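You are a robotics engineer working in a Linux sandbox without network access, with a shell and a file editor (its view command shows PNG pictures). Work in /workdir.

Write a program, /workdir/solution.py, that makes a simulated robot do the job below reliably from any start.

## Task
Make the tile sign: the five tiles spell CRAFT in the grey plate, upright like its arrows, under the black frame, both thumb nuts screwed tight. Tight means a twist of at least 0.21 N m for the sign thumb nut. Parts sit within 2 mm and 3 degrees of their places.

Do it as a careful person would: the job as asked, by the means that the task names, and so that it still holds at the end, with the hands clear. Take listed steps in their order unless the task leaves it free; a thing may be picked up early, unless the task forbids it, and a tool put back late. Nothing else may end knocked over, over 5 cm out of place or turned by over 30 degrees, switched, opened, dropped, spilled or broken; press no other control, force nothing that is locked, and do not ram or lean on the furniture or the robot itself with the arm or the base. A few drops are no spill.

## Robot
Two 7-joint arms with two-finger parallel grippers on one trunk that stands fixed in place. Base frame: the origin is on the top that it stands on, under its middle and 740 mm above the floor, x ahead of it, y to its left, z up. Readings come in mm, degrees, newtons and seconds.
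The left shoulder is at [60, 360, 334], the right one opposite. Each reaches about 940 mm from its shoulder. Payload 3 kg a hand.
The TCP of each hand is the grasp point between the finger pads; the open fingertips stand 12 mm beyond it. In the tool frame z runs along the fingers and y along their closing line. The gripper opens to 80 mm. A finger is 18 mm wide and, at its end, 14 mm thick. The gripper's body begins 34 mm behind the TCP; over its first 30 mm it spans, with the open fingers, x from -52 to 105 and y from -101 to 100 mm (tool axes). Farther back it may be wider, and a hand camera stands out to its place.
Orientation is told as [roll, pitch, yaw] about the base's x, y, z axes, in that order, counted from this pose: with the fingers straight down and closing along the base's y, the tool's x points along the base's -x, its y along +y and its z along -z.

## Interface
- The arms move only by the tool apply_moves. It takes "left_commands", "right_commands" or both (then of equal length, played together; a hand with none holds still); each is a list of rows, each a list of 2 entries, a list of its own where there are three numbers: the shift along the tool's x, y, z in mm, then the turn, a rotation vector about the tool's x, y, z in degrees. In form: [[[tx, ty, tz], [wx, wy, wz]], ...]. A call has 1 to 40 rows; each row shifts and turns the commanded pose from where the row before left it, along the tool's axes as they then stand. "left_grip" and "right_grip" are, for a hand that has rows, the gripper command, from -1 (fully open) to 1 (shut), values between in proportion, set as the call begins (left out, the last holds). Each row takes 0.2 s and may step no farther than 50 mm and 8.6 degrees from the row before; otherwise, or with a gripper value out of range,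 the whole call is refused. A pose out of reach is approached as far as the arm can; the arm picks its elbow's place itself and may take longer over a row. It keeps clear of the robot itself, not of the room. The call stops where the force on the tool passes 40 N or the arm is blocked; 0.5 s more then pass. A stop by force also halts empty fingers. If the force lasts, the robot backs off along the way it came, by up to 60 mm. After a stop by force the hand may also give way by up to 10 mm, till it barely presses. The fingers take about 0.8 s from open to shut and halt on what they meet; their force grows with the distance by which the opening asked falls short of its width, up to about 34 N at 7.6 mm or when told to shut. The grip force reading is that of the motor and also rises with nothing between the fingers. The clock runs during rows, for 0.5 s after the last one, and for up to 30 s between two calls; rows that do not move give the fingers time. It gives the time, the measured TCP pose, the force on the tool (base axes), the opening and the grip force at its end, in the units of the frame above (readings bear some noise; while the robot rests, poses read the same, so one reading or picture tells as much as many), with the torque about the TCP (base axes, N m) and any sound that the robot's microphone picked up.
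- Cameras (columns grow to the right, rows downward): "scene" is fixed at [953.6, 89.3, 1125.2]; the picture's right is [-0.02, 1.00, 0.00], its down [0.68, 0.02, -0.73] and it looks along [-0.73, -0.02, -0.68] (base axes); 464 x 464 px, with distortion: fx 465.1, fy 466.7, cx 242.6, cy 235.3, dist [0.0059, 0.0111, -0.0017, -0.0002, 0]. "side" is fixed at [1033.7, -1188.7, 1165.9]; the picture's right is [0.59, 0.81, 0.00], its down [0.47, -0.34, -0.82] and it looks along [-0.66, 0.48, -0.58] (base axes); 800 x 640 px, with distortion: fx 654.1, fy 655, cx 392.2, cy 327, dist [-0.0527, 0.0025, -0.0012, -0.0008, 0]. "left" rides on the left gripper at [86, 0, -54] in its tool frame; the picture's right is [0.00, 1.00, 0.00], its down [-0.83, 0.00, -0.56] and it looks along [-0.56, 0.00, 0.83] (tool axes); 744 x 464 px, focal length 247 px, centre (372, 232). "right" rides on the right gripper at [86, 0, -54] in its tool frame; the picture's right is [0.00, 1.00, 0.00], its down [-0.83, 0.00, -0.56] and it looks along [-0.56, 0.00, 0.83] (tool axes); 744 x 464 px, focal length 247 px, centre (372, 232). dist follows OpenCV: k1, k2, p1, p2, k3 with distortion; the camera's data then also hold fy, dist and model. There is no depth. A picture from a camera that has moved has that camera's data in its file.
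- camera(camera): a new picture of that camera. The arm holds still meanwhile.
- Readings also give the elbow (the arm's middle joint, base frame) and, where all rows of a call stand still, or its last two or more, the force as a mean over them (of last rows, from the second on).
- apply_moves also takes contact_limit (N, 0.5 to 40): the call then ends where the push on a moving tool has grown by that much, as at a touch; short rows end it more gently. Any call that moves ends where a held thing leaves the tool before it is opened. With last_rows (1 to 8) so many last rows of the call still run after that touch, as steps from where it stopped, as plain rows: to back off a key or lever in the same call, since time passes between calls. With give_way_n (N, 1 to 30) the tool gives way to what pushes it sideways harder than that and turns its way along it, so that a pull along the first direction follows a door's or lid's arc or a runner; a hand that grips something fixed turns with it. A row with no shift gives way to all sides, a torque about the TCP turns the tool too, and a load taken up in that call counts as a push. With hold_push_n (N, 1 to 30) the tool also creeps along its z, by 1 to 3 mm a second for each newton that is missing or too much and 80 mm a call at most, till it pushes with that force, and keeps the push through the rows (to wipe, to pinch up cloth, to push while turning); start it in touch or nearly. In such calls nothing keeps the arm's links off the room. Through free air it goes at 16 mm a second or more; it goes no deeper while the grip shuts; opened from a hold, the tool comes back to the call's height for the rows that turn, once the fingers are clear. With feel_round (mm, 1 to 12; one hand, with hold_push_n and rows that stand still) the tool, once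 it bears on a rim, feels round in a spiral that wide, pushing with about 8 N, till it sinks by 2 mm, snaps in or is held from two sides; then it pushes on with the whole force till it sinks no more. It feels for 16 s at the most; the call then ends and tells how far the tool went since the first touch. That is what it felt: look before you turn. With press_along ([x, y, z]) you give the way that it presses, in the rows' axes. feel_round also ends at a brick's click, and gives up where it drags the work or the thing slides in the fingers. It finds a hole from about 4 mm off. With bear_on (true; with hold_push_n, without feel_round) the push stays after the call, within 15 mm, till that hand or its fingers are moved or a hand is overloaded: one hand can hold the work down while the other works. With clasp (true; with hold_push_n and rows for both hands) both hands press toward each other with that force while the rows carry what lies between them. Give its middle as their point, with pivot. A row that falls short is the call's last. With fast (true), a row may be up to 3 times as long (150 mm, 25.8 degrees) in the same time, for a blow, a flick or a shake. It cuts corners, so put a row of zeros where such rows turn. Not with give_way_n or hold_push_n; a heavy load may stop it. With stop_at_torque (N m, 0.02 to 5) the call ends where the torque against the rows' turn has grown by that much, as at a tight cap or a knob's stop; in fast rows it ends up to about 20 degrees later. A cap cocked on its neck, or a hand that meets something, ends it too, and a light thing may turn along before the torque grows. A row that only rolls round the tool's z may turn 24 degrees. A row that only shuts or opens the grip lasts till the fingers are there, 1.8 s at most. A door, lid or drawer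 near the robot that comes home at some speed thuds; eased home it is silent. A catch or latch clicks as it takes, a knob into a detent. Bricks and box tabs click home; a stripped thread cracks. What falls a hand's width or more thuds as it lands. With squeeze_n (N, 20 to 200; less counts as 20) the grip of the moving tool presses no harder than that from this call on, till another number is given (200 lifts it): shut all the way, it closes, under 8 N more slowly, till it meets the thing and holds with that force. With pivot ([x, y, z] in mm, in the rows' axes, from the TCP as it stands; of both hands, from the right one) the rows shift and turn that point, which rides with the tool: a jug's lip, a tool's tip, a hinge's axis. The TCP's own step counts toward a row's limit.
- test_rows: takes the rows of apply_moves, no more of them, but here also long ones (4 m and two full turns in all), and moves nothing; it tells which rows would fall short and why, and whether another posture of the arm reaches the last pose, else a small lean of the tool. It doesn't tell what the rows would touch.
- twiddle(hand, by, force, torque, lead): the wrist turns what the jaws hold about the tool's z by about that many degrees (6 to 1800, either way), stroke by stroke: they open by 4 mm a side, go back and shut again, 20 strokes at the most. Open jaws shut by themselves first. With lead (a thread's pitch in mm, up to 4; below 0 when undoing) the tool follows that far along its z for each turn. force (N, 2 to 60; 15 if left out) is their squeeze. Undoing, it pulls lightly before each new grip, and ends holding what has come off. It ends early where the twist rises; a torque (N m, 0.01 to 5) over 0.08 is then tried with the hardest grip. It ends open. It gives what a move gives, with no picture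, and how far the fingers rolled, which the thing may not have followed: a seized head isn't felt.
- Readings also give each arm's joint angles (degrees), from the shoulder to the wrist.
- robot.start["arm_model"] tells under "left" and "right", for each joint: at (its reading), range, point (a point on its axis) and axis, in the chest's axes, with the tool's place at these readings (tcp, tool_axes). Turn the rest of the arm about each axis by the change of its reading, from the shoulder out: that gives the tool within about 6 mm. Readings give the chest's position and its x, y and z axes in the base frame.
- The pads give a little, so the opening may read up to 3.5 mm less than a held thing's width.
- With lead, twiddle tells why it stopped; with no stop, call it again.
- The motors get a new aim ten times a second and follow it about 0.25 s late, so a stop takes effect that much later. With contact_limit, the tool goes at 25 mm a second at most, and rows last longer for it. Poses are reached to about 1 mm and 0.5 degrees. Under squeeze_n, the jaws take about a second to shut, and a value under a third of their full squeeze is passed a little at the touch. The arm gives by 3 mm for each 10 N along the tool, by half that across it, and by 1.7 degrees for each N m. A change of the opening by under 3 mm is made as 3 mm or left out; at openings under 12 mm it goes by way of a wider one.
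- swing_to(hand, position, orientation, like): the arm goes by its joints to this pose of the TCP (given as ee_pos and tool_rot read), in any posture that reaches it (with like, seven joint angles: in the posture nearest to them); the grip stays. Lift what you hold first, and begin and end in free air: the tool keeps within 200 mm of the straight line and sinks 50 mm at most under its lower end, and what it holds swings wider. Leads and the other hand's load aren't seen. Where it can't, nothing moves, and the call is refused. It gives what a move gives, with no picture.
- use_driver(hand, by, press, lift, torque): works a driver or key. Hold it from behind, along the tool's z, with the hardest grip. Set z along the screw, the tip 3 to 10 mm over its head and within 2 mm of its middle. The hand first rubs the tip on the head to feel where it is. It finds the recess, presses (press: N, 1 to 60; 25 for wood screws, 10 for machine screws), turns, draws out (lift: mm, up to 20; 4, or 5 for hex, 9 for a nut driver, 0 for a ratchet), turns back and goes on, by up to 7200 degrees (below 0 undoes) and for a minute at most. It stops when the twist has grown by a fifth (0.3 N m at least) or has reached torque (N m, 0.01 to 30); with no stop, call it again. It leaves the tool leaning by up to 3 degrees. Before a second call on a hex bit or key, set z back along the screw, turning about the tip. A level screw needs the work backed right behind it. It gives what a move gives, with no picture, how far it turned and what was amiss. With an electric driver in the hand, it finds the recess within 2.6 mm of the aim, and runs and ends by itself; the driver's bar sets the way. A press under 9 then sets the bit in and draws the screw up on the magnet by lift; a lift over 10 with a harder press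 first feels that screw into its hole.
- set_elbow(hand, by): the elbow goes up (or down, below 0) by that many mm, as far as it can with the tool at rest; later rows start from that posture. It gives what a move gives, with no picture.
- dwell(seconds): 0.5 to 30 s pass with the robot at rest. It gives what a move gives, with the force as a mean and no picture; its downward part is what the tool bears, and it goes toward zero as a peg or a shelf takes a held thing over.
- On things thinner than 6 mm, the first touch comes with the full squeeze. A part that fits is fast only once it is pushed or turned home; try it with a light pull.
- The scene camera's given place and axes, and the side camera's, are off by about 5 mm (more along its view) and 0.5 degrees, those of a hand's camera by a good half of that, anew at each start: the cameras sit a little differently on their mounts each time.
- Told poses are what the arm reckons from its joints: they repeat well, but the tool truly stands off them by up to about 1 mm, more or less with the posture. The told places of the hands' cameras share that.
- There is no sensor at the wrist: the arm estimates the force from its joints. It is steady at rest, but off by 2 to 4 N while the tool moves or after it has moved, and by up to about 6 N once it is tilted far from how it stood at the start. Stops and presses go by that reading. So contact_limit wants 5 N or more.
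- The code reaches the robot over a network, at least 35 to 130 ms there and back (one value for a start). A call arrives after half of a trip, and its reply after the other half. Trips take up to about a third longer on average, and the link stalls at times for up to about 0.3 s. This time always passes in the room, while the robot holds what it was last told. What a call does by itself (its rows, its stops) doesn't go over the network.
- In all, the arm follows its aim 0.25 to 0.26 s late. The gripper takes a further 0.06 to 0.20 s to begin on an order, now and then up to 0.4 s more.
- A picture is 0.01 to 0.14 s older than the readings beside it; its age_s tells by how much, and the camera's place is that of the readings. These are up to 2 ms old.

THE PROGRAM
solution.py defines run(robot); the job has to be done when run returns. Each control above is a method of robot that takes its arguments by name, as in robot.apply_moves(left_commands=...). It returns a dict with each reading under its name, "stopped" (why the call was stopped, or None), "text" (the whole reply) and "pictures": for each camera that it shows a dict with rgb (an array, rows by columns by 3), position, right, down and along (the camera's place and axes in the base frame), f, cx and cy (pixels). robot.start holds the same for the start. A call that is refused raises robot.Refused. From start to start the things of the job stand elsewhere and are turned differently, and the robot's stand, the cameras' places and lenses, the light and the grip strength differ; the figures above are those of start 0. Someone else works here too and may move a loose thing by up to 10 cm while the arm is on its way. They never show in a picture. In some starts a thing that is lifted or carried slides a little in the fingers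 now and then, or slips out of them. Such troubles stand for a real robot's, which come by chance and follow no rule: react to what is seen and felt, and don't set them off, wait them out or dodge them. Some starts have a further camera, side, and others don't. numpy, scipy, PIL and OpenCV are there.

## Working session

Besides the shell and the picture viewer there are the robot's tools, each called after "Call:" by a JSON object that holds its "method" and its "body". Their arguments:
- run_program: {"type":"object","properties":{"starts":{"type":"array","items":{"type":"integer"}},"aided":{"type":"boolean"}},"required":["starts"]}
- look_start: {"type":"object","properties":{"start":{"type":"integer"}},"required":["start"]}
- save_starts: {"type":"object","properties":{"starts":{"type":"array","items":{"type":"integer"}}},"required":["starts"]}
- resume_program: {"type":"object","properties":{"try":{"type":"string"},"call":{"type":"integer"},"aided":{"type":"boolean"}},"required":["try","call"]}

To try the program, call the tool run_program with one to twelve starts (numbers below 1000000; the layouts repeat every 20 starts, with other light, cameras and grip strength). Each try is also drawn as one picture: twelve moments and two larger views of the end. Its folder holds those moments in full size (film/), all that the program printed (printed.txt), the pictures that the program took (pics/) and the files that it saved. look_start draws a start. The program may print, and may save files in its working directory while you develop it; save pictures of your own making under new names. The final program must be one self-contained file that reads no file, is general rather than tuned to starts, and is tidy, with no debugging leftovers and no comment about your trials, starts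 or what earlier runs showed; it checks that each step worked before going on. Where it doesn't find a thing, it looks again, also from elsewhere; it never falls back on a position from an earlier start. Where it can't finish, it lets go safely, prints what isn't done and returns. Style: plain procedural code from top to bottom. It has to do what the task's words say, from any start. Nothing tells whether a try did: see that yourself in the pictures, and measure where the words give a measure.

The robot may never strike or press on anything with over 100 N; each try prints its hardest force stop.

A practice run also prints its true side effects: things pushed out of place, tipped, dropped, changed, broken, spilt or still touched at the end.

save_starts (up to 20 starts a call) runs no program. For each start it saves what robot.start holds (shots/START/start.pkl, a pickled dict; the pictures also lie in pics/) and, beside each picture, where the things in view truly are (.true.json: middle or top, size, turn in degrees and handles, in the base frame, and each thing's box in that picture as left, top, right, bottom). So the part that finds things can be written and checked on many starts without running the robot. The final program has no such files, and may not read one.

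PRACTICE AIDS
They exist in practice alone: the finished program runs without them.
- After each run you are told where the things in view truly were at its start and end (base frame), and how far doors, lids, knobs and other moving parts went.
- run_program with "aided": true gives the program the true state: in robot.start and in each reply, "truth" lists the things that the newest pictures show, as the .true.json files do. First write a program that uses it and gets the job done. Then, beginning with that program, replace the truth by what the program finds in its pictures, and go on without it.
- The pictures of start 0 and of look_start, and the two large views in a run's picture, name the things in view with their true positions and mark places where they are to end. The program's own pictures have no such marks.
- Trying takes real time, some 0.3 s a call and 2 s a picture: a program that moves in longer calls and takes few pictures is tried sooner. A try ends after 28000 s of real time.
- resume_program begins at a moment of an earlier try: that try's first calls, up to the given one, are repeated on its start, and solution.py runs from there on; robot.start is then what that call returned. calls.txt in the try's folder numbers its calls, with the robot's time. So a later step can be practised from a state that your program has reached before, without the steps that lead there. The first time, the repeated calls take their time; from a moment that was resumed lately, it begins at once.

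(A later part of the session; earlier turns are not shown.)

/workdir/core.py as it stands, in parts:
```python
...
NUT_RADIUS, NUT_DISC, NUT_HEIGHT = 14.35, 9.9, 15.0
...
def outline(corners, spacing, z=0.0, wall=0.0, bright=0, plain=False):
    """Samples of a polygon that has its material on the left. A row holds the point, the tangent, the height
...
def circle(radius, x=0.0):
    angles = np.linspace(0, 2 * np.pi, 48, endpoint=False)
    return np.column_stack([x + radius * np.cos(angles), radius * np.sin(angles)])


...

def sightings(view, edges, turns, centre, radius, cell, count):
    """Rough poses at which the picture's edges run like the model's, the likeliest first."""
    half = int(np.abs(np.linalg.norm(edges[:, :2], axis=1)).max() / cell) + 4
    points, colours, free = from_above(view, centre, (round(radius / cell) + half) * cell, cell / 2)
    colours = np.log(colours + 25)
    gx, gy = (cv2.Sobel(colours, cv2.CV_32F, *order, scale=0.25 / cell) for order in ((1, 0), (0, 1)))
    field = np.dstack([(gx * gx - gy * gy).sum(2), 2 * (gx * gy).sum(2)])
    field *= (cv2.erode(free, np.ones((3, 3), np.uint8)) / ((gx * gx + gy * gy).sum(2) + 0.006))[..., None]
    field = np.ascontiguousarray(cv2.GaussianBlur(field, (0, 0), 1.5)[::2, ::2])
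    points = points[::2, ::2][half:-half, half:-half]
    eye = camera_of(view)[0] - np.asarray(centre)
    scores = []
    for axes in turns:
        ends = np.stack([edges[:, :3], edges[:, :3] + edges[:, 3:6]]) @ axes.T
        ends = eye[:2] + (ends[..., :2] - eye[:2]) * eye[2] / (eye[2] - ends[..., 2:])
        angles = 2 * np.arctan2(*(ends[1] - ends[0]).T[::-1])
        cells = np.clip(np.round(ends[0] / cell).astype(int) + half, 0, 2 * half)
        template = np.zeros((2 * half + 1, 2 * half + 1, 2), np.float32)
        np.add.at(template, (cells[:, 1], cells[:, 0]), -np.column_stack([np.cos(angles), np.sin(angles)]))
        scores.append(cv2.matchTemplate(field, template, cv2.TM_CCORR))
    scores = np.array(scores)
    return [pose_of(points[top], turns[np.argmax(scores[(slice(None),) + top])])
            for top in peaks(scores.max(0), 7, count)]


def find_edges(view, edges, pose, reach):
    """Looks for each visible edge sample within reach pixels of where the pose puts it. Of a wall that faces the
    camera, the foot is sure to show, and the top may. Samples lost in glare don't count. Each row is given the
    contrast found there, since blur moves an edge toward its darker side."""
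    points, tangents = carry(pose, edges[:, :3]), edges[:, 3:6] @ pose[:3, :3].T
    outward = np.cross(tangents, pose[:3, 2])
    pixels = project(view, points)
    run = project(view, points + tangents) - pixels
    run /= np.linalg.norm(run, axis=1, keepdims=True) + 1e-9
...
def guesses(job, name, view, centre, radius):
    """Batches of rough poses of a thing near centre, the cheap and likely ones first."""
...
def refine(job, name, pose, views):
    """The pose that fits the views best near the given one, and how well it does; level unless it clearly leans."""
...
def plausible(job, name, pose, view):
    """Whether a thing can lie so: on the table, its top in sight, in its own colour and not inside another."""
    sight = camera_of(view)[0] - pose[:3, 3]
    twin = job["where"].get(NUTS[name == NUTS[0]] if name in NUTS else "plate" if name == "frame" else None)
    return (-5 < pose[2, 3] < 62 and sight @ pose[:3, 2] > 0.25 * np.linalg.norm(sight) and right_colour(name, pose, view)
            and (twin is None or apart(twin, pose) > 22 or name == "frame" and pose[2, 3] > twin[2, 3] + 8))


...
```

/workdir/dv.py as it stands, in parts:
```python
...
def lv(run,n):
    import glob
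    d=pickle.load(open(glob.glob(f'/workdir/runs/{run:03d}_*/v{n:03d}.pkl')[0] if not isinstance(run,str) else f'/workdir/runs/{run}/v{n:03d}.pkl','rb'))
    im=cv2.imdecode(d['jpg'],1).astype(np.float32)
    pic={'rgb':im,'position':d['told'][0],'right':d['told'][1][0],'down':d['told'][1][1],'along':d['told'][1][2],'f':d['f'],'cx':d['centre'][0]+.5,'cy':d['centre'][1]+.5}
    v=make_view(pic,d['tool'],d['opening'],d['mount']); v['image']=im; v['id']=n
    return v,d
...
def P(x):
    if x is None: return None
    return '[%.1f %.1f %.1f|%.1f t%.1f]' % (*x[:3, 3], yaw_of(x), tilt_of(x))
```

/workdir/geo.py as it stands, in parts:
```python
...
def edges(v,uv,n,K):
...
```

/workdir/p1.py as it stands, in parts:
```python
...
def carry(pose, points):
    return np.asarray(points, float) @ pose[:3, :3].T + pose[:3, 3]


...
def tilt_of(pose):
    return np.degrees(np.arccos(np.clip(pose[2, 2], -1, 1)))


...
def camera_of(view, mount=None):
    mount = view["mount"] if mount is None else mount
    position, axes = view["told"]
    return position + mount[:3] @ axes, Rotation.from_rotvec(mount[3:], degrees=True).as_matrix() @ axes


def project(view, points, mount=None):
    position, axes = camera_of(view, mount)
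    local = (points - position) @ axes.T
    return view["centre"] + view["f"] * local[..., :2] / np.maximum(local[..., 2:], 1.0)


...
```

View /workdir/v/a.png

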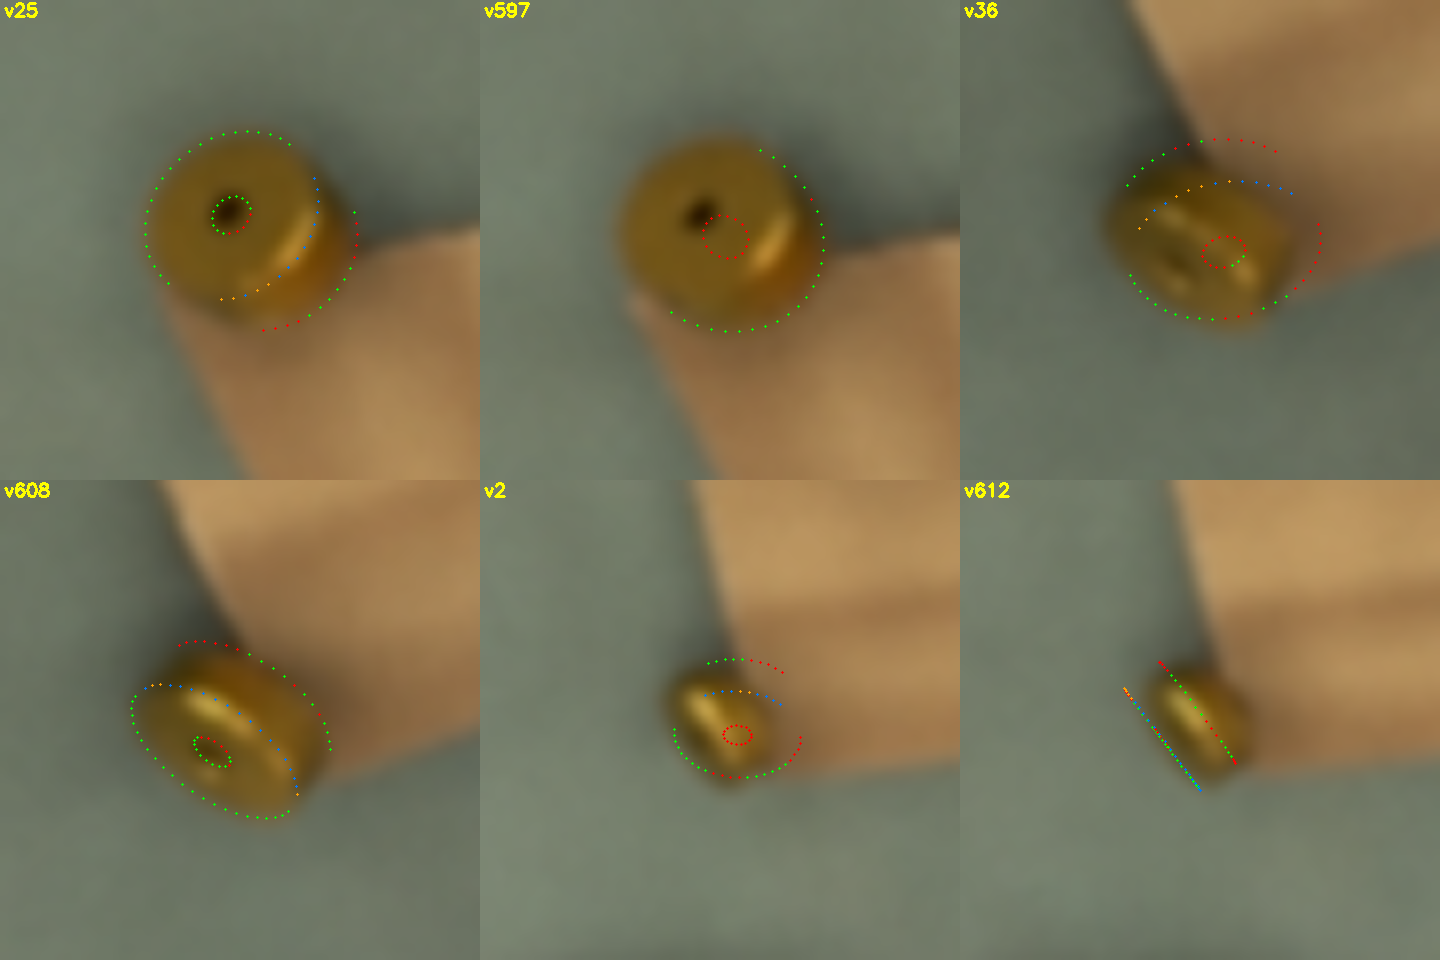

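```bash
cd /workdir && cat reg.py; ls runs | tail -30; for d in runs/02[5-9]*; do echo $d $(ls $d/v*.pkl 2>/dev/null | wc -l); done; df -h . | tail -1; ls shots | head -30
```

```text
# regression over saved views: shares and errors against truth
from dv import *
import glob
NM={'C':'red letter tile','R':'yellow letter tile','A':'green letter tile','F':'blue letter tile','T':'purple letter tile','plate':'sign plate','frame':'sign frame'}
runs=sys.argv[1:] or ['026_start1','028_start0','028_start4','028_start9','028_start18']
S={}
for r in runs:
    log=open('runs/%s/printed.txt'%r).read().split('\n')
    import re
    fr=0
    for l in log:
        m=re.match(r' *spot  (.*) v(\d+) \[.*\] (\d+) = P\[(\S+) (\S+) (\S+)\|(\S+) t(\S+)\]',l)
        if m and int(m[3])<200:
            name=m[1]; v,d=lv(r,int(m[2]))
            if not np.any(v['mount']) or float(m[8])>1: continue
            if name=='frame':
                fr+=1
                if fr>4: continue
            job=d['job']; pose=pose_of([float(m[k]) for k in (4,5,6)],turn('z',float(m[7])))
            p,share=refine(job,name,pose,[v])
            tr=min([x for x in d['truth'] if x['name']==NM.get(name,'sign thumb nut')],key=lambda x:np.linalg.norm(np.array(x['centre'][:2])-p[:2,3]),default=None)
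            if tr is None: continue
            e=p[:3,3]-(*tr['centre'][:2],tr['foot_top_z'][1] if name!='plate' else 11)
            S.setdefault('tile' if name in HUES else 'nut' if name in NUTS else name,[]).append((share,*e))
        m=re.match(r' *see_plate  v(\d+) = True P\[(\S+) (\S+) (\S+)\|(\S+) t',l)
        if m:
            v,d=lv(r,int(m[1])); job=d['job']; h=d['hand']
            if job['held'][other(h)]:
                fr+=1
                if fr>8: continue
                v=hiding(v,carry(job['aim'][other(h)]@np.linalg.inv(job['grasp'][other(h)]),solid('frame')))
            if job['held'][h]: v=hiding(v,carry(v['tool']@np.linalg.inv(job['grasp'][h]),solid(job['held'][h])))
            tr=[x for x in d['truth'] if x['name']=='sign plate'][0]
            on=[x for x in d['truth'] if x['name']=='sign frame' and np.linalg.norm(np.array(x['centre'])-tr['centre'])<9]
            if on and 'frame' not in job['done']: job['done'].append('frame')
            p,share=refine(job,'plate',pose_of([float(m[k]) for k in (2,3,4)],turn('z',float(m[5]))),[v])
            S.setdefault('plate+f' if on else 'plate w' if job['held'][other(h)] else 'plate s',[]).append((share,*(p[:3,3]-(*tr['centre'][:2],11))))
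for k,a in S.items():
    a=np.array(a); print('%-8s'%k,len(a),'share min %.2f p10 %.2f mean %.2f'%(a[:,0].min(),np.percentile(a[:,0],10),a[:,0].mean()),'err mean',a[:,1:].mean(0),'sd',a[:,1:].std(0))
012_start8
013_start8
014_start8
015_start8
016_start8
017_start8
018_start8
019_start8
020_start8
021_start0
021_start1
022_start1
023_start1
024_start0
025_start0
025_start1
026_start1
027_start1
028_start0
028_start18
028_start4
028_start9
029_start10
029_start11
029_start15
029_start18
029_start19
029_start2
029_start7
029_start9
runs/025_start0 92
runs/025_start1 146
runs/026_start1 46
runs/027_start1 1
runs/028_start0 69
runs/028_start18 84
runs/028_start4 48
runs/028_start9 72
runs/029_start10 49
runs/029_start11 63
runs/029_start15 55
runs/029_start18 105
runs/029_start19 69
runs/029_start2 56
runs/029_start7 53
runs/029_start9 49
/dev/vda        252G  2.9G   79G   4% /
0
1
10
11
12
13
14
15
16
17
18
19
2
3
4
5
6
7
8
9
```

```bash
cd /workdir && cat > t51.py <<'E'
# nut detection regression: survey views (radius 300) and close views
from dv import *
import glob,re,time
if len(sys.argv)>1: exec(open(sys.argv[1]).read())
rows=[]
t0=time.time()
for rd in sorted(glob.glob('runs/02[89]*')+glob.glob('runs/026*')):
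    r=rd[5:]
    seen=set()
    for l in open(rd+'/printed.txt'):
        m=re.match(r' *spot  (\w+ nut) v(\d+) [\[(] *(\S+) +(\S+) +(\S+?) *[\])] (\d+) =',l)
        if not m or m[2] in seen: continue
        seen.add(m[2])
        if len(seen)>16 and int(m[6])>200: continue
        v,d=lv(r,int(m[2])); job=dict(d['job'],where={}); c=np.array([float(m[k]) for k in (3,4,5)]); rad=int(m[6])
        tn=[t for t in d['truth'] if 'nut' in t['name']]
        out=[]
        for batch in guesses(job,m[1],v,c,rad):
            res=[refine(job,m[1],g,[v]) for g in batch]
            res=[(s,p) for p,s in res if s>0.4 and plausible(job,m[1],p,v)]
            if res: out.append(max(res,key=lambda x:x[0]))
        hit=set()
        for s,p in out:
            mid=carry(p,(0,0,-7))
            ds=[np.linalg.norm(mid[:2]-t['centre'][:2]) for t in tn]
            k=int(np.argmin(ds)) if ds else -1
            kind='FP' if k<0 or ds[k]>22 else 'TP' if ds[k]<9 and abs(tilt_of(p)-tn[k]['tilt'])<14 else 'BAD'
            if kind!='FP': hit.add(k)
            rows.append((r,int(m[2]),rad,kind,s,P(p),tn[k]['tilt'] if kind!='FP' else -1,np.linalg.norm(camera_of(v)[0]-p[:3,3])))
        for k,t in enumerate(tn):
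            px=project(v,np.array(t['centre'],float))
            if k not in hit and np.abs(np.array(t['centre'][:2])-c[:2]).max()<rad and 20<px[0]<720 and 20<px[1]<400 and v['free'][int(px[1]),int(px[0])]:
                rows.append((r,int(m[2]),rad,'MISS',0,str(t['centre']),t['tilt'],np.linalg.norm(camera_of(v)[0]-t['centre'])))
print('time',time.time()-t0)
pickle.dump(rows,open('t51.pkl','wb'))
for far in (1,0):
  for kind in ('TP','BAD','FP','MISS'):
    for lean in ((0,1) if kind!='FP' else (0,)):
        a=np.array([x[4] for x in rows if x[3]==kind and (x[2]>200)==far and (x[6]>10)==lean])
        print('far' if far else 'near',kind,'lean' if lean else 'flat',len(a),np.histogram(a,[0,.5,.6,.7,.8,.9,1.01])[0])
for x in rows:
    if x[3] in('FP','BAD') and x[4]>0.65 or x[2]<200 and x[3]!='FP' and x[4]<0.8: print(*x[:4],'%.2f'%x[4],x[5],x[6],int(x[7]))
E
python3 t51.py
```

```text
time 25.937581539154053
far TP flat 27 [ 0  0  0  0  2 25]
far TP lean 4 [0 0 0 1 1 2]
far BAD flat 7 [0 0 0 1 0 6]
far BAD lean 1 [0 0 0 0 0 1]
far FP flat 2 [0 0 1 1 0 0]
far MISS flat 0 [0 0 0 0 0 0]
far MISS lean 9 [9 0 0 0 0 0]
near TP flat 36 [ 0  0  0  1  5 30]
near TP lean 3 [0 0 0 0 1 2]
near BAD flat 1 [0 0 0 0 0 1]
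near BAD lean 0 [0 0 0 0 0 0]
near FP flat 0 [0 0 0 0 0 0]
near MISS flat 0 [0 0 0 0 0 0]
near MISS lean 0 [0 0 0 0 0 0]
028_start0 333 300 BAD 0.79 [311.0 400.9 27.6|-0.2 t24.3] 0 351
028_start0 345 300 BAD 0.95 [309.4 402.7 18.0|-0.4 t26.9] 0 336
028_start9 3 300 BAD 1.00 [348.1 322.3 22.2|0.4 t59.7] 0 388
029_start18 2 300 FP 0.73 [263.4 173.1 21.2|0.0 t0.0] -1 455
029_start18 4 300 BAD 0.95 [253.6 -331.0 25.0|0.3 t75.2] 0 442
029_start18 27 300 BAD 1.00 [250.5 -330.0 19.9|-0.9 t56.8] 0 366
029_start19 7 300 BAD 0.90 [278.7 -267.6 21.5|-1.1 t27.2] 36 520
029_start19 7 300 BAD 1.00 [358.3 184.6 22.7|0.2 t69.2] 0 411
029_start19 334 25 BAD 0.95 [344.2 187.1 20.5|1.8 t32.7] 0 149
029_start2 2 300 BAD 1.00 [304.6 435.6 20.0|-0.2 t70.4] 0 434
029_start2 2 300 FP 0.68 [291.1 293.3 20.9|0.0 t0.0] -1 420
029_start7 248 25 TP 0.79 [391.9 351.8 23.8|-0.0 t0.0] 0 129
```

```bash
cd /workdir && cat > x1.py <<'E'
def nut_edges():
    return np.vstack([outline(circle(NUT_RADIUS), 2.0, wall=NUT_DISC, plain=True), outline(circle(3.2)[::-1], 1.2, bright=1)])
E
cat > x2.py <<'E'
import inspect
src=open('core.py').read()
a=src.index('def sightings'); b=src.index('def find_edges')
s=src[a:b].replace('''        ends = np.stack([edges[:, :3], edges[:, :3] + edges[:, 3:6]]) @ axes.T
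''','''        facing = np.cross(edges[:, 3:6], (0, 0, 1)) @ (eye @ axes) > 0
        skyline = edges[:, :3] - np.outer(facing * edges[:, 6], (0, 0, 1))
        ends = np.stack([skyline, skyline + edges[:, 3:6]]) @ axes.T
''').replace("half = int(np.abs(np.linalg.norm(edges[:, :2], axis=1)).max() / cell) + 4","half = int((np.linalg.norm(edges[:, :2], axis=1) + edges[:, 6]).max() / cell) + 4")
exec(s)
E
cat x1.py x2.py > x3.py
for f in x1 x2 x3; do echo == $f; python3 t51.py $f.py; done
```

```text
== x1
time 24.841348886489868
far TP flat 27 [ 0  0  0  0  2 25]
far TP lean 4 [0 0 0 1 1 2]
far BAD flat 7 [0 0 0 1 0 6]
far BAD lean 1 [0 0 0 0 0 1]
far FP flat 2 [0 0 1 1 0 0]
far MISS flat 0 [0 0 0 0 0 0]
far MISS lean 9 [9 0 0 0 0 0]
near TP flat 36 [ 0  0  0  1  5 30]
near TP lean 3 [0 0 0 0 1 2]
near BAD flat 1 [0 0 0 0 0 1]
near BAD lean 0 [0 0 0 0 0 0]
near FP flat 0 [0 0 0 0 0 0]
near MISS flat 0 [0 0 0 0 0 0]
near MISS lean 0 [0 0 0 0 0 0]
028_start0 333 300 BAD 0.79 [311.0 400.9 27.6|-0.2 t24.3] 0 351
028_start0 345 300 BAD 0.95 [309.4 402.7 18.0|-0.4 t26.9] 0 336
028_start9 3 300 BAD 1.00 [348.1 322.3 22.2|0.4 t59.7] 0 388
029_start18 2 300 FP 0.73 [263.4 173.1 21.2|0.0 t0.0] -1 455
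029_start18 4 300 BAD 0.95 [253.6 -331.0 25.0|0.3 t75.2] 0 442
029_start18 27 300 BAD 1.00 [250.5 -330.0 19.9|-0.9 t56.8] 0 366
029_start19 7 300 BAD 0.90 [278.7 -267.6 21.5|-1.1 t27.2] 36 520
029_start19 7 300 BAD 1.00 [358.3 184.6 22.7|0.2 t69.2] 0 411
029_start19 334 25 BAD 0.95 [344.2 187.1 20.5|1.8 t32.7] 0 149
029_start2 2 300 BAD 1.00 [304.6 435.6 20.0|-0.2 t70.4] 0 434
029_start2 2 300 FP 0.68 [291.1 293.3 20.9|0.0 t0.0] -1 420
029_start7 248 25 TP 0.79 [391.9 351.8 23.8|-0.0 t0.0] 0 129
== x2
time 25.011052131652832
far TP flat 27 [ 0  0  0  0  2 25]
far TP lean 4 [0 0 0 1 1 2]
far BAD flat 7 [0 0 0 1 0 6]
far BAD lean 1 [0 0 0 0 0 1]
far FP flat 2 [0 0 1 1 0 0]
far MISS flat 0 [0 0 0 0 0 0]
far MISS lean 9 [9 0 0 0 0 0]
near TP flat 36 [ 0  0  0  1  5 30]
near TP lean 3 [0 0 0 0 1 2]
near BAD flat 1 [0 0 0 0 0 1]
near BAD lean 0 [0 0 0 0 0 0]
near FP flat 0 [0 0 0 0 0 0]
near MISS flat 0 [0 0 0 0 0 0]
near MISS lean 0 [0 0 0 0 0 0]
028_start0 333 300 BAD 0.79 [311.0 400.9 27.6|-0.2 t24.3] 0 351
028_start0 345 300 BAD 0.95 [309.4 402.7 18.0|-0.4 t26.9] 0 336
028_start9 3 300 BAD 1.00 [348.1 322.3 22.2|0.4 t59.7] 0 388
029_start18 2 300 FP 0.73 [263.4 173.1 21.2|0.0 t0.0] -1 455
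029_start18 4 300 BAD 0.95 [253.6 -331.0 25.0|0.3 t75.2] 0 442
029_start18 27 300 BAD 1.00 [250.5 -330.0 19.9|-0.9 t56.8] 0 366
029_start19 7 300 BAD 0.90 [278.7 -267.6 21.5|-1.1 t27.2] 36 520
029_start19 7 300 BAD 1.00 [358.3 184.6 22.7|0.2 t69.2] 0 411
029_start19 334 25 BAD 0.95 [344.2 187.1 20.5|1.8 t32.7] 0 149
029_start2 2 300 BAD 1.00 [304.6 435.6 20.0|-0.2 t70.4] 0 434
029_start2 2 300 FP 0.68 [291.1 293.3 20.9|0.0 t0.0] -1 420
029_start7 248 25 TP 0.79 [391.9 351.8 23.8|-0.0 t0.0] 0 129
== x3
time 25.392938137054443
far TP flat 27 [ 0  0  0  0  2 25]
far TP lean 4 [0 0 0 1 1 2]
far BAD flat 7 [0 0 0 1 0 6]
far BAD lean 1 [0 0 0 0 0 1]
far FP flat 2 [0 0 1 1 0 0]
far MISS flat 0 [0 0 0 0 0 0]
far MISS lean 9 [9 0 0 0 0 0]
near TP flat 36 [ 0  0  0  1  5 30]
near TP lean 3 [0 0 0 0 1 2]
near BAD flat 1 [0 0 0 0 0 1]
near BAD lean 0 [0 0 0 0 0 0]
near FP flat 0 [0 0 0 0 0 0]
near MISS flat 0 [0 0 0 0 0 0]
near MISS lean 0 [0 0 0 0 0 0]
028_start0 333 300 BAD 0.79 [311.0 400.9 27.6|-0.2 t24.3] 0 351
028_start0 345 300 BAD 0.95 [309.4 402.7 18.0|-0.4 t26.9] 0 336
028_start9 3 300 BAD 1.00 [348.1 322.3 22.2|0.4 t59.7] 0 388
029_start18 2 300 FP 0.73 [263.4 173.1 21.2|0.0 t0.0] -1 455
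029_start18 4 300 BAD 0.95 [253.6 -331.0 25.0|0.3 t75.2] 0 442
029_start18 27 300 BAD 1.00 [250.5 -330.0 19.9|-0.9 t56.8] 0 366
029_start19 7 300 BAD 0.90 [278.7 -267.6 21.5|-1.1 t27.2] 36 520
029_start19 7 300 BAD 1.00 [358.3 184.6 22.7|0.2 t69.2] 0 411
029_start19 334 25 BAD 0.95 [344.2 187.1 20.5|1.8 t32.7] 0 149
029_start2 2 300 BAD 1.00 [304.6 435.6 20.0|-0.2 t70.4] 0 434
029_start2 2 300 FP 0.68 [291.1 293.3 20.9|0.0 t0.0] -1 420
029_start7 248 25 TP 0.79 [391.9 351.8 23.8|-0.0 t0.0] 0 129
```

```bash
cd /workdir && sed -i 's/^if len(sys.argv)>1: exec(open(sys.argv\[1\]).read())/import dv\nif len(sys.argv)>1: exec(open(sys.argv[1]).read(),dv.__dict__)\nfrom dv import */' t51.py && sed -i 's/^exec(s)/exec(s,globals())/' x2.py && cat x1.py x2.py > x3.py; for f in x1 x2 x3; do echo == $f; python3 t51.py $f.py | grep -v ' 0 \[0 0 0 0 0 0\]'; done
```

```text
== x1
time 25.853914976119995
far TP flat 28 [0 0 6 7 6 9]
far TP lean 4 [0 0 0 1 0 3]
far BAD flat 6 [0 0 4 1 0 1]
far BAD lean 3 [1 1 1 0 0 0]
far FP flat 11 [6 3 2 0 0 0]
far MISS lean 7 [7 0 0 0 0 0]
near TP flat 36 [ 0  0  0  2  6 28]
near TP lean 3 [0 0 0 0 0 3]
near BAD flat 1 [0 0 0 1 0 0]
028_start0 3 300 BAD 0.68 [313.2 399.0 21.8|-1.8 t68.6] 0 417
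028_start0 333 300 BAD 0.71 [310.9 401.2 26.9|0.5 t22.7] 0 352
028_start0 345 300 BAD 0.94 [307.8 402.5 13.2|-1.7 t20.8] 0 342
029_start18 510 25 TP 0.77 [252.0 -332.0 22.4|-0.0 t0.0] 0 130
029_start19 342 25 TP 0.77 [345.2 187.6 23.3|0.0 t0.0] 0 129
029_start19 350 25 BAD 0.77 [345.2 186.4 18.0|1.7 t21.0] 0 140
== x2
time 28.868725061416626
far TP flat 31 [ 0  0  0  0  0 31]
far TP lean 9 [0 0 2 3 1 3]
far BAD flat 4 [0 0 0 1 0 3]
far BAD lean 1 [0 0 0 0 0 1]
far FP flat 3 [0 1 2 0 0 0]
far MISS lean 4 [4 0 0 0 0 0]
near TP flat 36 [ 0  0  0  1  6 29]
near TP lean 3 [0 0 0 0 0 3]
near BAD flat 1 [0 0 0 0 0 1]
028_start0 3 300 FP 0.67 [231.0 145.8 19.2|0.0 t9.4] -1 484
028_start0 333 300 BAD 0.79 [311.0 400.9 27.6|-0.2 t24.3] 0 351
028_start0 345 300 BAD 0.95 [309.8 402.8 19.1|0.1 t30.1] 0 335
028_start18 2 300 FP 0.67 [263.8 172.6 21.0|0.0 t0.0] -1 455
028_start9 3 300 BAD 1.00 [349.6 322.1 24.8|0.2 t60.4] 0 385
029_start19 7 300 BAD 0.90 [278.4 -267.9 21.1|-1.2 t27.6] 36 521
029_start19 334 25 BAD 0.95 [344.2 187.1 20.5|1.8 t32.7] 0 149
029_start2 2 300 BAD 1.00 [307.3 434.1 23.8|-0.0 t71.2] 0 429
029_start7 248 25 TP 0.79 [391.9 351.8 23.8|-0.0 t0.0] 0 129
== x3
time 30.558658361434937
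far TP flat 32 [ 0  0  9  6  7 10]
far TP lean 9 [0 1 2 2 0 4]
far BAD flat 3 [0 0 0 2 0 1]
far BAD lean 1 [0 0 1 0 0 0]
far FP flat 12 [3 8 1 0 0 0]
far MISS lean 4 [4 0 0 0 0 0]
near TP flat 36 [ 0  0  0  2  6 28]
near TP lean 3 [0 0 0 0 0 3]
near BAD flat 1 [0 0 0 0 1 0]
026_start1 2 300 BAD 0.74 [405.6 320.6 16.8|0.8 t17.5] 0 366
028_start0 333 300 BAD 0.71 [310.9 401.2 26.9|0.5 t22.7] 0 352
028_start0 345 300 BAD 0.97 [308.5 402.7 15.3|0.2 t20.2] 0 339
029_start18 510 25 TP 0.77 [252.0 -332.0 22.4|-0.0 t0.0] 0 130
029_start19 342 25 TP 0.77 [345.2 187.6 23.3|0.0 t0.0] 0 129
029_start19 350 25 BAD 0.81 [345.2 186.4 18.0|-0.7 t21.7] 0 140
```

```bash
cd /workdir && for r in 029_start2 029_start7 029_start9 029_start10 029_start11 029_start15 029_start18 029_start19 028_start0 028_start4; do echo "== $r"; ./lg $r 400 | awk '/>screw_down/{f=1;n=0} f&&/ apply /{match($0,/M-?[0-9.]+ G[0-9]+/); s=substr($0,RSTART,RLENGTH); split(s,a," "); if (substr(a[2],2)+0>15) printf "%s/%s ", substr(a[1],2), substr(a[2],2); else printf "(%s) ", substr(a[1],2)} f&&/twist_borne/{printf "<%s> ", $NF} /^ *screw_down/{f=0; print ""}'; done
```

```text
== 029_start2
(0.02) -0.11/40 (0.03) -0.03/40 (-0.21) 0.01/40 (0.13) -0.07/40 (-0.09) 0.07/40 (0.01) -0.04/40 (-0.09) 0.03/40 (-0.01) 0.09/40 (0.03) 0.13/39 (-0.12) 0.16/40 0.08/40 (0.02) <0.06> 0.32/40 (-0.02) <0.34> 
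(0.15) 0.23/39 (0.11) 0.05/40 (0.03) -0.02/40 (0.10) 0.06/39 (0.08) 0.04/40 (0.01) 0.07/40 (-0.02) 0.18/40 (0.02) 0.09/40 (-0.07) 0.02/40 (0.02) 0.16/40 (0.21) 0.39/40 0.51/40 (0.03) <0.48> 
== 029_start7
(0.10) 0.16/39 (0.16) 0.03/39 (0.06) 0.13/38 (-0.09) 0.18/39 (0.13) 0.28/39 (0.16) 0.11/39 (0.13) 0.18/38 (0.06) 0.00/40 (0.12) 0.00/39 (0.12) 0.47/39 0.37/38 (-0.01) <0.38> 
(0.06) 0.18/39 (0.02) 0.19/39 (-0.03) 0.12/39 (0.04) 0.10/39 (0.09) 0.05/38 (-0.03) 0.06/39 (0.09) 0.12/39 (0.10) 0.23/39 (0.13) 0.18/39 (0.20) 0.49/39 (0.10) 0.38/39 0.31/39 (-0.01) <0.32> 
== 029_start9
(0.00) -0.03/29 (-0.01) -0.03/29 (-0.12) 0.14/29 (-0.09) 0.00/29 (-0.03) -0.11/29 (-0.06) 0.03/29 (0.08) 0.05/29 (0.04) -0.05/29 (-0.01) 0.08/29 (0.03) 0.20/29 (-0.08) 0.26/29 0.27/29 (0.01) <0.26> 
(0.05) -0.06/29 (0.14) -0.02/29 (0.02) -0.02/29 (0.04) 0.09/29 (0.07) -0.03/28 (-0.11) -0.07/29 (0.03) -0.04/29 (-0.05) 0.23/29 (0.06) 0.32/29 (-0.06) 0.37/29 (-0.16) 0.38/28 0.36/29 (0.12) <0.24> 
== 029_start10
(0.08) 0.06/35 (-0.07) 0.07/35 (0.03) 0.04/34 (0.00) 0.06/35 (-0.01) 0.06/35 (-0.03) 0.04/35 (0.00) -0.01/35 (0.08) 0.09/35 (0.00) 0.11/35 (-0.06) 0.23/35 (0.15) 0.25/35 0.36/35 (0.06) <0.30> 
(0.11) 0.01/35 (0.04) -0.03/35 (-0.06) 0.10/35 (-0.02) 0.16/36 (0.06) 0.12/35 (-0.11) 0.04/35 (0.04) -0.08/35 (-0.03) 0.12/35 (0.07) 0.28/35 (0.04) 0.01/36 0.55/35 (0.08) <0.47> 
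== 029_start11
(-0.07) 0.13/24 (0.16) -0.07/24 (-0.03) 0.04/24 (0.09) -0.01/24 (0.00) 0.09/24 (0.05) -0.10/24 (0.03) 0.08/24 (0.05) 0.06/24 (0.13) 0.22/24 (0.13) 0.18/24 (0.20) 0.37/24 0.23/24 (0.13) <0.10> -0.03/24 (-0.02) <-0.01> 0.33/24 (0.05) <0.28> 
(-0.09) -0.11/25 (0.02) -0.02/24 (-0.09) 0.12/24 (-0.04) -0.08/24 (0.03) -0.09/25 (0.03) -0.15/24 (-0.14) -0.01/24 (-0.04) 0.20/24 (0.00) 0.25/23 (-0.07) 0.11/24 0.37/24 (0.16) <0.21> 
== 029_start15
(0.07) -0.05/40 (0.03) 0.09/40 (0.00) 0.13/40 (-0.08) -0.09/40 (0.00) 0.17/40 (0.03) 0.02/40 (0.02) 0.03/40 (0.15) -0.12/41 (-0.17) -0.07/40 (-0.07) 0.27/40 (-0.09) 0.06/40 0.31/40 (0.01) <0.30> 
(-0.04) -0.04/39 (-0.12) -0.17/41 (-0.04) -0.11/40 (-0.01) 0.15/40 (-0.15) -0.08/40 (-0.13) -0.12/40 (-0.11) -0.08/40 (0.08) -0.21/40 (0.16) -0.02/40 (0.02) 0.04/40 -0.01/40 (0.02) <-0.03> -0.06/40 (-0.03) <-0.03> -0.06/40 (-0.04) <-0.02> -0.04/40 (-0.04) <0.00> -0.04/40 (-0.02) <-0.02> -0.03/39 (-0.03) <0.00> -0.03/40 (-0.02) <-0.01> -0.04/40 (-0.04) <0.00> (0.09) -0.08/40 -0.09/40 (-0.02) <-0.07> -0.01/40 (-0.01) <0.00> -0.01/40 (0.00) <-0.01> -0.04/40 (-0.02) <-0.02> -0.02/40 (-0.03) <0.01> -0.02/40 (-0.02) <0.00> -0.01/40 (-0.02) <0.01> -0.01/40 (-0.01) <0.00> (-0.07) 0.01/40 0.01/40 (0.03) <-0.02> 0.03/40 (0.05) <-0.02> 0.05/40 (0.04) <0.01> 0.05/40 (0.05) <0.00> 0.04/40 (0.05) <-0.01> 0.05/40 (0.05) <0.00> 0.06/40 (0.05) <0.01> 0.04/40 (0.05) <-0.01> (-0.08) -0.04/40 -0.06/40 (-0.02) <-0.04> -0.03/40 (-0.03) <0.00> -0.08/40 (-0.08) <0.00> -0.07/40 (-0.09) <0.02> -0.08/40 (-0.09) <0.01> -0.08/40 (-0.07) <-0.01> -0.08/40 (-0.07) <-0.01> -0.06/40 (-0.06) <0.00> 
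== 029_start18
(0.17) 0.25/30 (0.10) 0.31/30 (0.15) 0.12/30 (0.13) 0.14/30 (0.22) 0.17/30 (0.11) 0.11/30 (0.14) 0.13/30 (0.25) 0.28/30 (0.11) 0.24/30 (0.17) 0.47/30 0.47/30 (0.20) <0.27> 
== 029_start19
(-0.21) 0.01/35 (0.03) -0.01/35 (0.06) 0.09/35 (0.07) -0.03/35 (0.08) -0.02/35 (-0.14) 0.04/35 (-0.05) 0.18/35 (0.16) -0.05/36 (-0.07) -0.05/35 (0.02) 0.09/35 (-0.01) 0.39/35 0.11/35 (-0.07) <0.18> 0.09/35 (-0.04) <0.13> 0.09/35 (0.01) <0.08> 0.34/35 (0.01) <0.33> 
(0.08) 0.07/35 (0.04) -0.01/35 (0.00) 0.04/35 (0.05) 0.04/35 (0.05) 0.08/35 (-0.03) 0.11/35 (0.04) 0.19/34 (-0.03) 0.21/35 (0.04) 0.29/35 (0.02) 0.44/35 (0.03) 0.27/35 0.31/35 (0.12) <0.19> 0.12/35 (0.05) <0.07> 0.50/35 (0.13) <0.37> 
== 028_start0
(0.31) 0.14/34 (0.26) 0.06/34 (0.14) 0.08/34 (0.25) 0.27/34 (0.20) 0.28/34 (0.19) 0.08/34 (0.19) 0.08/34 (0.19) 0.18/34 (0.23) 0.23/34 (0.21) 0.59/34 (0.12) 0.39/34 0.64/34 (0.15) <0.49> 
(-0.01) 0.00/34 (0.06) -0.08/34 (-0.12) -0.16/34 (-0.08) 0.04/35 (-0.10) -0.06/34 (-0.10) -0.15/34 (-0.05) -0.10/34 (-0.13) -0.05/34 (0.03) 0.06/34 (-0.11) 0.08/34 (-0.12) 0.17/35 0.18/34 (0.05) <0.13> 0.36/34 (-0.10) <0.46> 
== 028_start4
(0.00) 0.23/42 (-0.12) -0.07/40 (-0.10) 0.00/41 (-0.02) -0.09/41 (0.03) 0.03/41 (-0.05) -0.08/41 (0.02) 0.06/41 (-0.02) 0.06/41 (-0.13) 0.16/41 (-0.11) 0.27/41 (-0.02) 0.45/41 0.26/41 (0.08) <0.18> -0.01/41 (0.04) <-0.05> 0.50/41 (-0.01) <0.51> 
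(0.00) 0.03/41 (-0.03) 0.08/41 (-0.01) -0.02/40 (-0.15) 0.02/41 (-0.09) -0.09/41 (0.07) -0.09/41 (-0.03) -0.05/41 (-0.24) 0.00/41 (-0.02) 0.07/41 (-0.21) -0.03/41 0.53/41 (0.04) <0.49> 
```

```bash
cd /workdir && ./lg 029_start15 200 | sed -n '/>screw_down/,$p' | cut -c1-200 | awk 'NR>14 && NR<150' | grep -v '^ *fit' | cut -c1-190
```

```text
  #227 323s r apply T[220.4 90.2 45.1|-4.8 t0.1] w29.1 q [ 98  25 -24 139  30  20  54] F [0.5, 3.5, -0.9] M0.03 G40 [(36.0, -99.0)] 
  #228 327s r apply T[219.8 90.4 45.3|-124.4 t0.1] w41.1 q [  46   24   20  139  -26   19 -146] F [-1.0, 0.2, 1.1] M0.15 G0  
  #229 330s r apply T[219.9 90.4 44.4|-4.6 t0.1] w29.1 q [100  26 -24 139  31  20  53] F [-1.1, 0.5, 0.5] M-0.12 G41 [(35.0, 21.0)] 
  #230 333s r apply T[219.4 90.5 44.5|-124.3 t0.2] w41.1 q [  45   25   21  139  -27   20 -145] F [-1.6, 1.1, -0.2] M-0.17 G0  
  #231 337s r apply T[220.2 90.3 43.8|-4.5 t0.2] w29.1 q [ 98  25 -23 139  30  20  54] F [-2.6, 1.2, 0.3] M-0.07 G40 [(34.0, 141.0)] 
  #232 340s r apply T[219.7 90.0 44.1|-124.4 t0.2] w41.1 q [  45   25   21  139  -28   20 -145] F [-0.4, 1.0, 0.3] M-0.07 G0  
  #233 344s r apply T[219.5 90.7 43.7|-4.4 t0.1] w29.1 q [100  26 -24 139  31  20  53] F [-3.5, 2.4, -0.5] M0.27 G40 [(34.0, 2.0)] 
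  #234 348s r apply T[219.6 90.2 43.9|-124.0 t0.1] w41.1 q [  46   25   20  139  -26   19 -146] F [-1.4, 0.8, -0.5] M-0.09 G0  
  #235 353s r apply T[219.8 89.8 43.6|115.6 t0.3] w28.8 q [ 71  23   0 140   1  17 -46] F [-1.7, 0.4, 0.4] M0.06 G40 [(34.0, -44.0)] 
   #236 354s r apply T[220.3 90.2 43.6|108.7 t0.2] w29.1 q [ 73  23  -2 140   3  17 -40] F [-0.7, 1.9, -0.5] M0.31 G40 [(34.0, -44.0)] 
   #237 356s r apply T[220.2 90.1 43.5|108.2 t0.2] w41.1 q [ 73  23  -2 140   3  17 -40] F [-2.0, 1.0, -0.8] M0.01 G0  
  twist_borne  right = 0.30 
 screw_down  = True 
 #238 356s r apply T[220.3 90.2 43.5|108.2 t0.2] w41.1 q [ 73  23  -2 140   3  17 -40] F [-2.0, 1.1, -0.8] M0.01 G0  
 #239 357s r apply T[220.3 89.7 78.0|108.2 t0.2] w41.1 q [ 75  17  -4 142   4  21 -40] F [-1.4, 0.1, 0.1] M-0.06 G0  
  #240 359s r apply T[220.3 89.6 77.5|39.9 t0.3] w41.1 q [ 87  18 -15 141  12  22  22] F [-2.0, 0.2, -1.1] M0.06 G0  
  #242 362s r apply T[219.4 90.4 77.8|-169.1 t0.2] w41.1 q [  57   18   12  141  -10   22 -114] F [-2.0, 0.1, -1.0] M-0.14 G0  
   spot  plate v241 [241.25 -67.64  11.24] 130 = None 
  see_plate  v241 = False P[241.3 -67.6 11.2|97.5 t0.0]
   spot  plate v243 [241.25 -67.64  11.24] 130 = None 
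  see_plate  v243 = False P[241.3 -67.6 11.2|97.5 t0.0]
 see_on_stud  right first nut = True 
tighten  = True 
>bring  second nut  
 >pick_up  second nut
   #244 364s r apply T[220.2 90.1 135.4|-169.6 t0.2] w41.1 q [  54    9   16  142   -4   30 -117] F [-1.8, 0.9, -0.5] M-0.14 G0  
   #245 368s r swing T[429.4 -390.1 540.3|-0.1 t0.1] w41.1 q [ -4 -32  -1 119   0  93  -4] F [-1.9, 1.6, 0.1] M-0.03 G0  
  choose_grasp  second nut = (left T[0.0 0.0 3.0|-150.0 t0.0] True) 
  #247 369s l apply T[430.0 390.1 539.7|0.0 t0.2] w42.0 q [ -4 -32  -1 119   0  93  -4] F [-0.5, 0.9, -0.7] M0.03 G0  
  #248 372s l swing T[331.3 -289.9 134.3|-150.1 t0.2] w42.0 q [ 65  40   2  89  -2  51 -81] F [0.8, 1.1, -0.3] M-0.03 G0  
  #250 373s l apply T[254.1 -342.0 65.8|-150.0 t0.2] w42.0 q [ 68  52   8  80  -9  49 -71] F [0.4, 1.6, 0.6] M0.00 G0  
  spot  second nut v251 [ 254.64 -341.65   22.81] 25 = P[257.8 -342.7 23.0|-0.0 t0.0] 
  #253 375s l apply T[257.7 -342.2 66.2|-150.0 t0.1] w42.0 q [ 68  52   8  80  -9  49 -71] F [-1.0, 2.3, -0.2] M-0.07 G0  
  #255 376s l apply T[257.9 -342.3 39.7|-150.0 t0.1] w42.0 q [ 68  55   8  78 -10  47 -71] F [-1.6, 2.1, 0.1] M-0.02 G0  
  #256 378s l apply T[258.0 -342.4 26.4|-150.0 t0.2] w42.0 q [ 68  57   8  78 -10  46 -71] F [-1.0, 0.9, 0.4] M0.01 G0  
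  #257 379s l apply T[258.1 -342.5 26.4|-150.0 t0.1] w28.8 q [ 68  57   8  78 -10  46 -71] F [-1.1, 0.9, 0.4] M0.01 G40 [(34.0, -44.0)] 
 pick_up  = (left True) 
 >set_nut  left
   #259 381s l apply T[262.1 -226.1 78.7|-142.4 t0.2] w28.8 q [ 62  34   9 111  -9  35 -66] F [-1.6, 1.2, -0.4] M0.01 G40  
   see_in_hand  left v260 = True T[-0.4 0.4 3.1|-150.0 t0.0]
    spot  plate v260 [241.25 -67.64  11.24] 130 = None 
   see_plate  v260 = False P[241.3 -67.6 11.2|97.5 t0.0]
   #262 385s l apply T[262.4 -225.9 78.5|-92.8 t0.2] w28.8 q [ 72  34  -1 112   1  35 -22] F [0.7, 0.6, 1.5] M-0.13 G40  
   see_in_hand  left v263 = True T[-0.2 0.8 3.2|-150.0 t0.1]
    spot  plate v263 [241.25 -67.64  11.24] 130 = None 
   see_plate  v263 = False P[241.3 -67.6 11.2|97.5 t0.0]
   #265 388s l apply T[288.8 -184.9 210.6|-142.3 t0.2] w28.8 q [ 59  16   8 117  -3  47 -73] F [-0.7, -1.0, -0.4] M-0.15 G40  
   see_in_hand  left v266 = True T[-0.4 0.6 3.0|-150.0 t0.1]
    spot  plate v266 [241.25 -67.64  11.24] 130 = P[127.1 -42.6 11.2|53.0 t0.1] 
   see_plate  v266 = True P[127.1 -42.6 11.2|53.0 t0.0]
   #268 391s l apply T[262.4 -226.4 78.2|-142.7 t0.0] w28.8 q [ 65  34   6 111  -6  35 -68] F [-0.3, 0.6, 0.5] M0.10 G40  
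  sight_load  left T[262.2 -226.3 78.0|-142.5 t0.0] = True 
   #269 test left hand would fall short: row 5, 6, 7, 8 (row 5: the arm would meet the other arm; short by 20.0 mm and 6.0 degrees; another posture of the arm reaches the last pose)
   #270 393s l apply T[288.9 -185.6 134.8|-142.7 t0.1] w28.8 q [ 60  24   7 118  -5  39 -72] F [0.3, 1.1, 1.1] M-0.10 G40  
   #271 REFUSED swing_to it found no way there; nothing moved
   #272 395s l swing T[139.6 -154.2 137.7|-105.4 t0.2] w28.8 q [ 74  14   7 134  -3  33 -22] F [-1.4, 0.1, -0.1] M-0.02 G40  
   #273 REFUSED swing_to it found no way there; nothing moved
   #274 REFUSED swing_to it found no way there; nothing moved
   #275 396s l swing T[107.0 -139.2 137.7|-96.0 t0.2] w28.8 q [ 77  11   8 137  -3  31 -10] F [0.0, 1.1, 0.8] M-0.09 G40  
   #276 REFUSED swing_to it found no way there; nothing moved
  sight_load  left T[30.9 -170.4 78.0|-67.0 t0.0] = False 
 set_nut  = False 
 >set_down  left
  #278 401s l apply T[533.9 41.0 66.2|-95.7 t0.2] w28.8 q [ 38  29  -4 122   4  29 -64] F [-2.2, 1.0, -1.0] M-0.08 G40  
  #279 402s l apply T[534.2 41.0 34.2|-95.6 t0.2] w28.8 q [ 38  34  -3 121   4  25 -64] F [0.6, 1.3, 0.1] M-0.10 G40  
   #280 404s l apply T[534.2 40.7 18.1|-95.7 t0.2] w28.5 q [ 37  36  -3 120   4  24 -64] F [-0.3, 1.0, 2.3] M-0.03 G40  STOP row 7 (left hand): touch was asked; the commanded pose now li
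  sink  left 14.96 = 3.14 
  #281 405s l apply T[534.2 40.7 18.0|-95.7 t0.2] w40.5 q [ 37  36  -3 120   4  24 -64] F [0.1, 0.7, 1.9] M-0.02 G0  
  #282 406s l apply T[533.9 41.1 65.8|-95.7 t0.2] w40.5 q [ 37  29  -3 122   3  28 -64] F [0.5, 1.1, 0.5] M-0.03 G0  
 set_down  = None 
 >pick_up  second nut
  choose_grasp  second nut = (left T[0.0 0.0 3.0|-144.3 t0.0] True) 
  #284 407s l apply T[534.1 40.9 65.8|-95.7 t0.2] w40.5 q [ 37  29  -3 122   3  29 -64] F [0.5, 1.1, 0.6] M-0.04 G0  
  #286 409s l apply T[534.2 41.2 66.2|-90.0 t0.2] w40.5 q [ 38  29  -4 122   4  29 -59] F [-0.2, 1.8, 0.4] M-0.02 G0  
  spot  second nut v287 [534.89  40.66  15.14] 25 = P[535.1 40.3 15.4|-0.0 t0.0] 
  #289 411s l apply T[534.2 41.3 66.0|-90.0 t0.2] w40.5 q [ 38  29  -4 122   4  29 -59] F [-0.1, 1.8, 0.4] M-0.02 G0  
  #291 412s l apply T[534.6 41.3 32.8|-90.0 t0.2] w40.5 q [ 38  34  -3 121   4  25 -59] F [-0.3, 1.4, 0.6] M-0.06 G0  
  #292 413s l apply T[534.7 41.3 18.0|-90.0 t0.2] w40.5 q [ 37  36  -3 120   4  24 -59] F [-0.9, 1.8, 1.3] M-0.06 G0  
  #293 414s l apply T[534.7 41.3 18.0|-90.0 t0.2] w29.1 q [ 37  36  -3 120   4  24 -59] F [-1.0, 1.8, 1.5] M-0.06 G40 [(34.0, -44.0)] 
 pick_up  = (left True) 
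 >set_nut  left
   #295 421s l apply T[39.0 -167.9 78.1|-67.2 t0.2] w29.1 q [ 37  38  52 128 -50  39  59] F [-1.8, 1.4, -0.5] M-0.03 G40  
  sight_load  left T[30.9 -170.4 78.0|-67.0 t0.0] = False 
 set_nut  = False 
 >set_down  left
  #297 426s l apply T[535.4 40.9 65.9|-67.2 t0.4] w29.1 q [-12  41  45 119 -48  39  -2] F [1.1, 0.9, -1.5] M-0.02 G40  
  #298 427s l apply T[535.4 40.7 33.1|-67.2 t0.3] w29.1 q [ -9  45  41 117 -51  37   0] F [1.0, 1.3, 0.5] M0.04 G40  
   #299 429s l apply T[535.2 40.7 18.3|-67.2 t0.4] w29.1 q [ -8  47  40 116 -52  36   0] F [0.6, 0.8, 0.2] M-0.04 G40  STOP row 7 (left hand): touch was asked; the commanded pose now li
  sink  left 14.61 = 3.69 
  #300 430s l apply T[535.1 40.7 18.2|-67.2 t0.4] w41.1 q [ -8  47  40 116 -52  36   0] F [0.5, 1.0, 0.0] M-0.02 G0  
  #301 431s l apply T[534.7 40.8 66.4|-67.2 t0.4] w41.1 q [-11  41  44 119 -47  39  -3] F [-0.8, 1.2, 0.7] M-0.08 G0  
 set_down  = None 
 >pick_up  second nut
  choose_grasp  second nut = (left T[0.0 0.0 3.0|-167.1 t0.0] True) 
  #303 432s l apply T[534.6 40.6 66.0|-67.2 t0.3] w41.1 q [-11  41  44 119 -47  39  -3] F [-0.8, 1.2, 0.7] M-0.06 G0  
  #305 434s l apply T[535.7 40.2 66.0|-89.9 t0.3] w41.1 q [-14  43  47 118 -50  41 -24] F [-1.8, 0.8, -0.9] M-0.06 G0  
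  spot  second nut v306 [535.59  39.8   15.69] 25 = P[536.4 40.7 16.2|0.0 t0.0] 
  #308 435s l apply T[536.7 40.5 66.1|-89.3 t0.3] w41.1 q [-14  43  47 118 -50  41 -23] F [-0.7, 0.8, 0.0] M-0.07 G0  
  #310 436s l apply T[536.8 40.3 33.1|-89.3 t0.3] w41.1 q [-12  47  44 116 -54  39 -21] F [-1.4, 0.6, 0.4] M0.15 G0  
  #311 438s l apply T[537.1 40.3 19.1|-89.3 t0.4] w41.1 q [-10  48  42 116 -55  38 -20] F [-0.8, 0.2, -0.1] M0.08 G0  
  #312 439s l apply T[537.2 40.3 19.3|-89.3 t0.4] w29.1 q [-10  48  42 116 -55  38 -20] F [-0.6, 0.1, 0.0] M0.09 G40 [(34.0, -44.0)] 
 pick_up  = (left True) 
 >set_nut  left
   #314 445s l apply T[31.2 -169.7 78.2|-67.3 t0.1] w29.1 q [ 39  38  51 127 -50  38  59] F [-1.4, 0.1, -0.1] M-0.04 G40  
   see_in_hand  left v315 = True T[0.4 1.0 3.6|-167.1 t0.0]
   see_plate  v315 = True P[127.6 -43.5 11.2|53.5 t0.0]
  sight_load  left T[30.9 -170.4 78.0|-67.0 t0.0] = True 
   #316 446s l apply T[32.0 -171.7 65.7|-65.9 t0.1] w29.1 q [ 41  39  49 126 -51  38  62] F [-1.4, 0.4, -0.9] M-0.16 G40  
   #317 447s l apply T[31.8 -171.6 61.3|-67.4 t0.1] w29.1 q [ 41  40  49 126 -52  38  60] F [1.1, 2.7, 0.1] M-0.04 G40  
  line_up  left T[31.4 -171.8 61.3|-67.3 t0.0] = None 
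   #318 448s l apply T[31.9 -171.8 51.9|-67.3 t0.2] w29.1 q [ 42  40  47 126 -53  37  61] F [-0.2, 2.8, 0.8] M0.08 G40  STOP row 5 (left hand): touch was asked; the commanded pose now li
  sink  left 48.81 9 = 3.09 
  #319 449s l apply T[32.0 -171.8 51.9|-67.3 t0.2] w41.1 q [ 42  40  47 126 -53  37  61] F [0.0, 2.9, 0.5] M0.06 G0  
  #320 450s l apply T[31.7 -172.2 73.9|-67.3 t0.2] w41.1 q [ 40  38  50 127 -50  38  59] F [0.1, 1.5, 0.2] M-0.12 G0  
 set_nut  = True 
   #321 452s l apply T[32.0 -172.3 73.5|-139.1 t0.2] w41.1 q [ 32  46  59 126 -61  45  -7] F [1.1, 2.6, -0.2] M-0.03 G0  
   #323 454s l apply T[31.5 -171.3 73.1|-32.2 t0.1] w41.1 q [ 42  37  48 127 -48  37  94] F [-0.8, -0.8, 1.4] M-0.09 G0  
```

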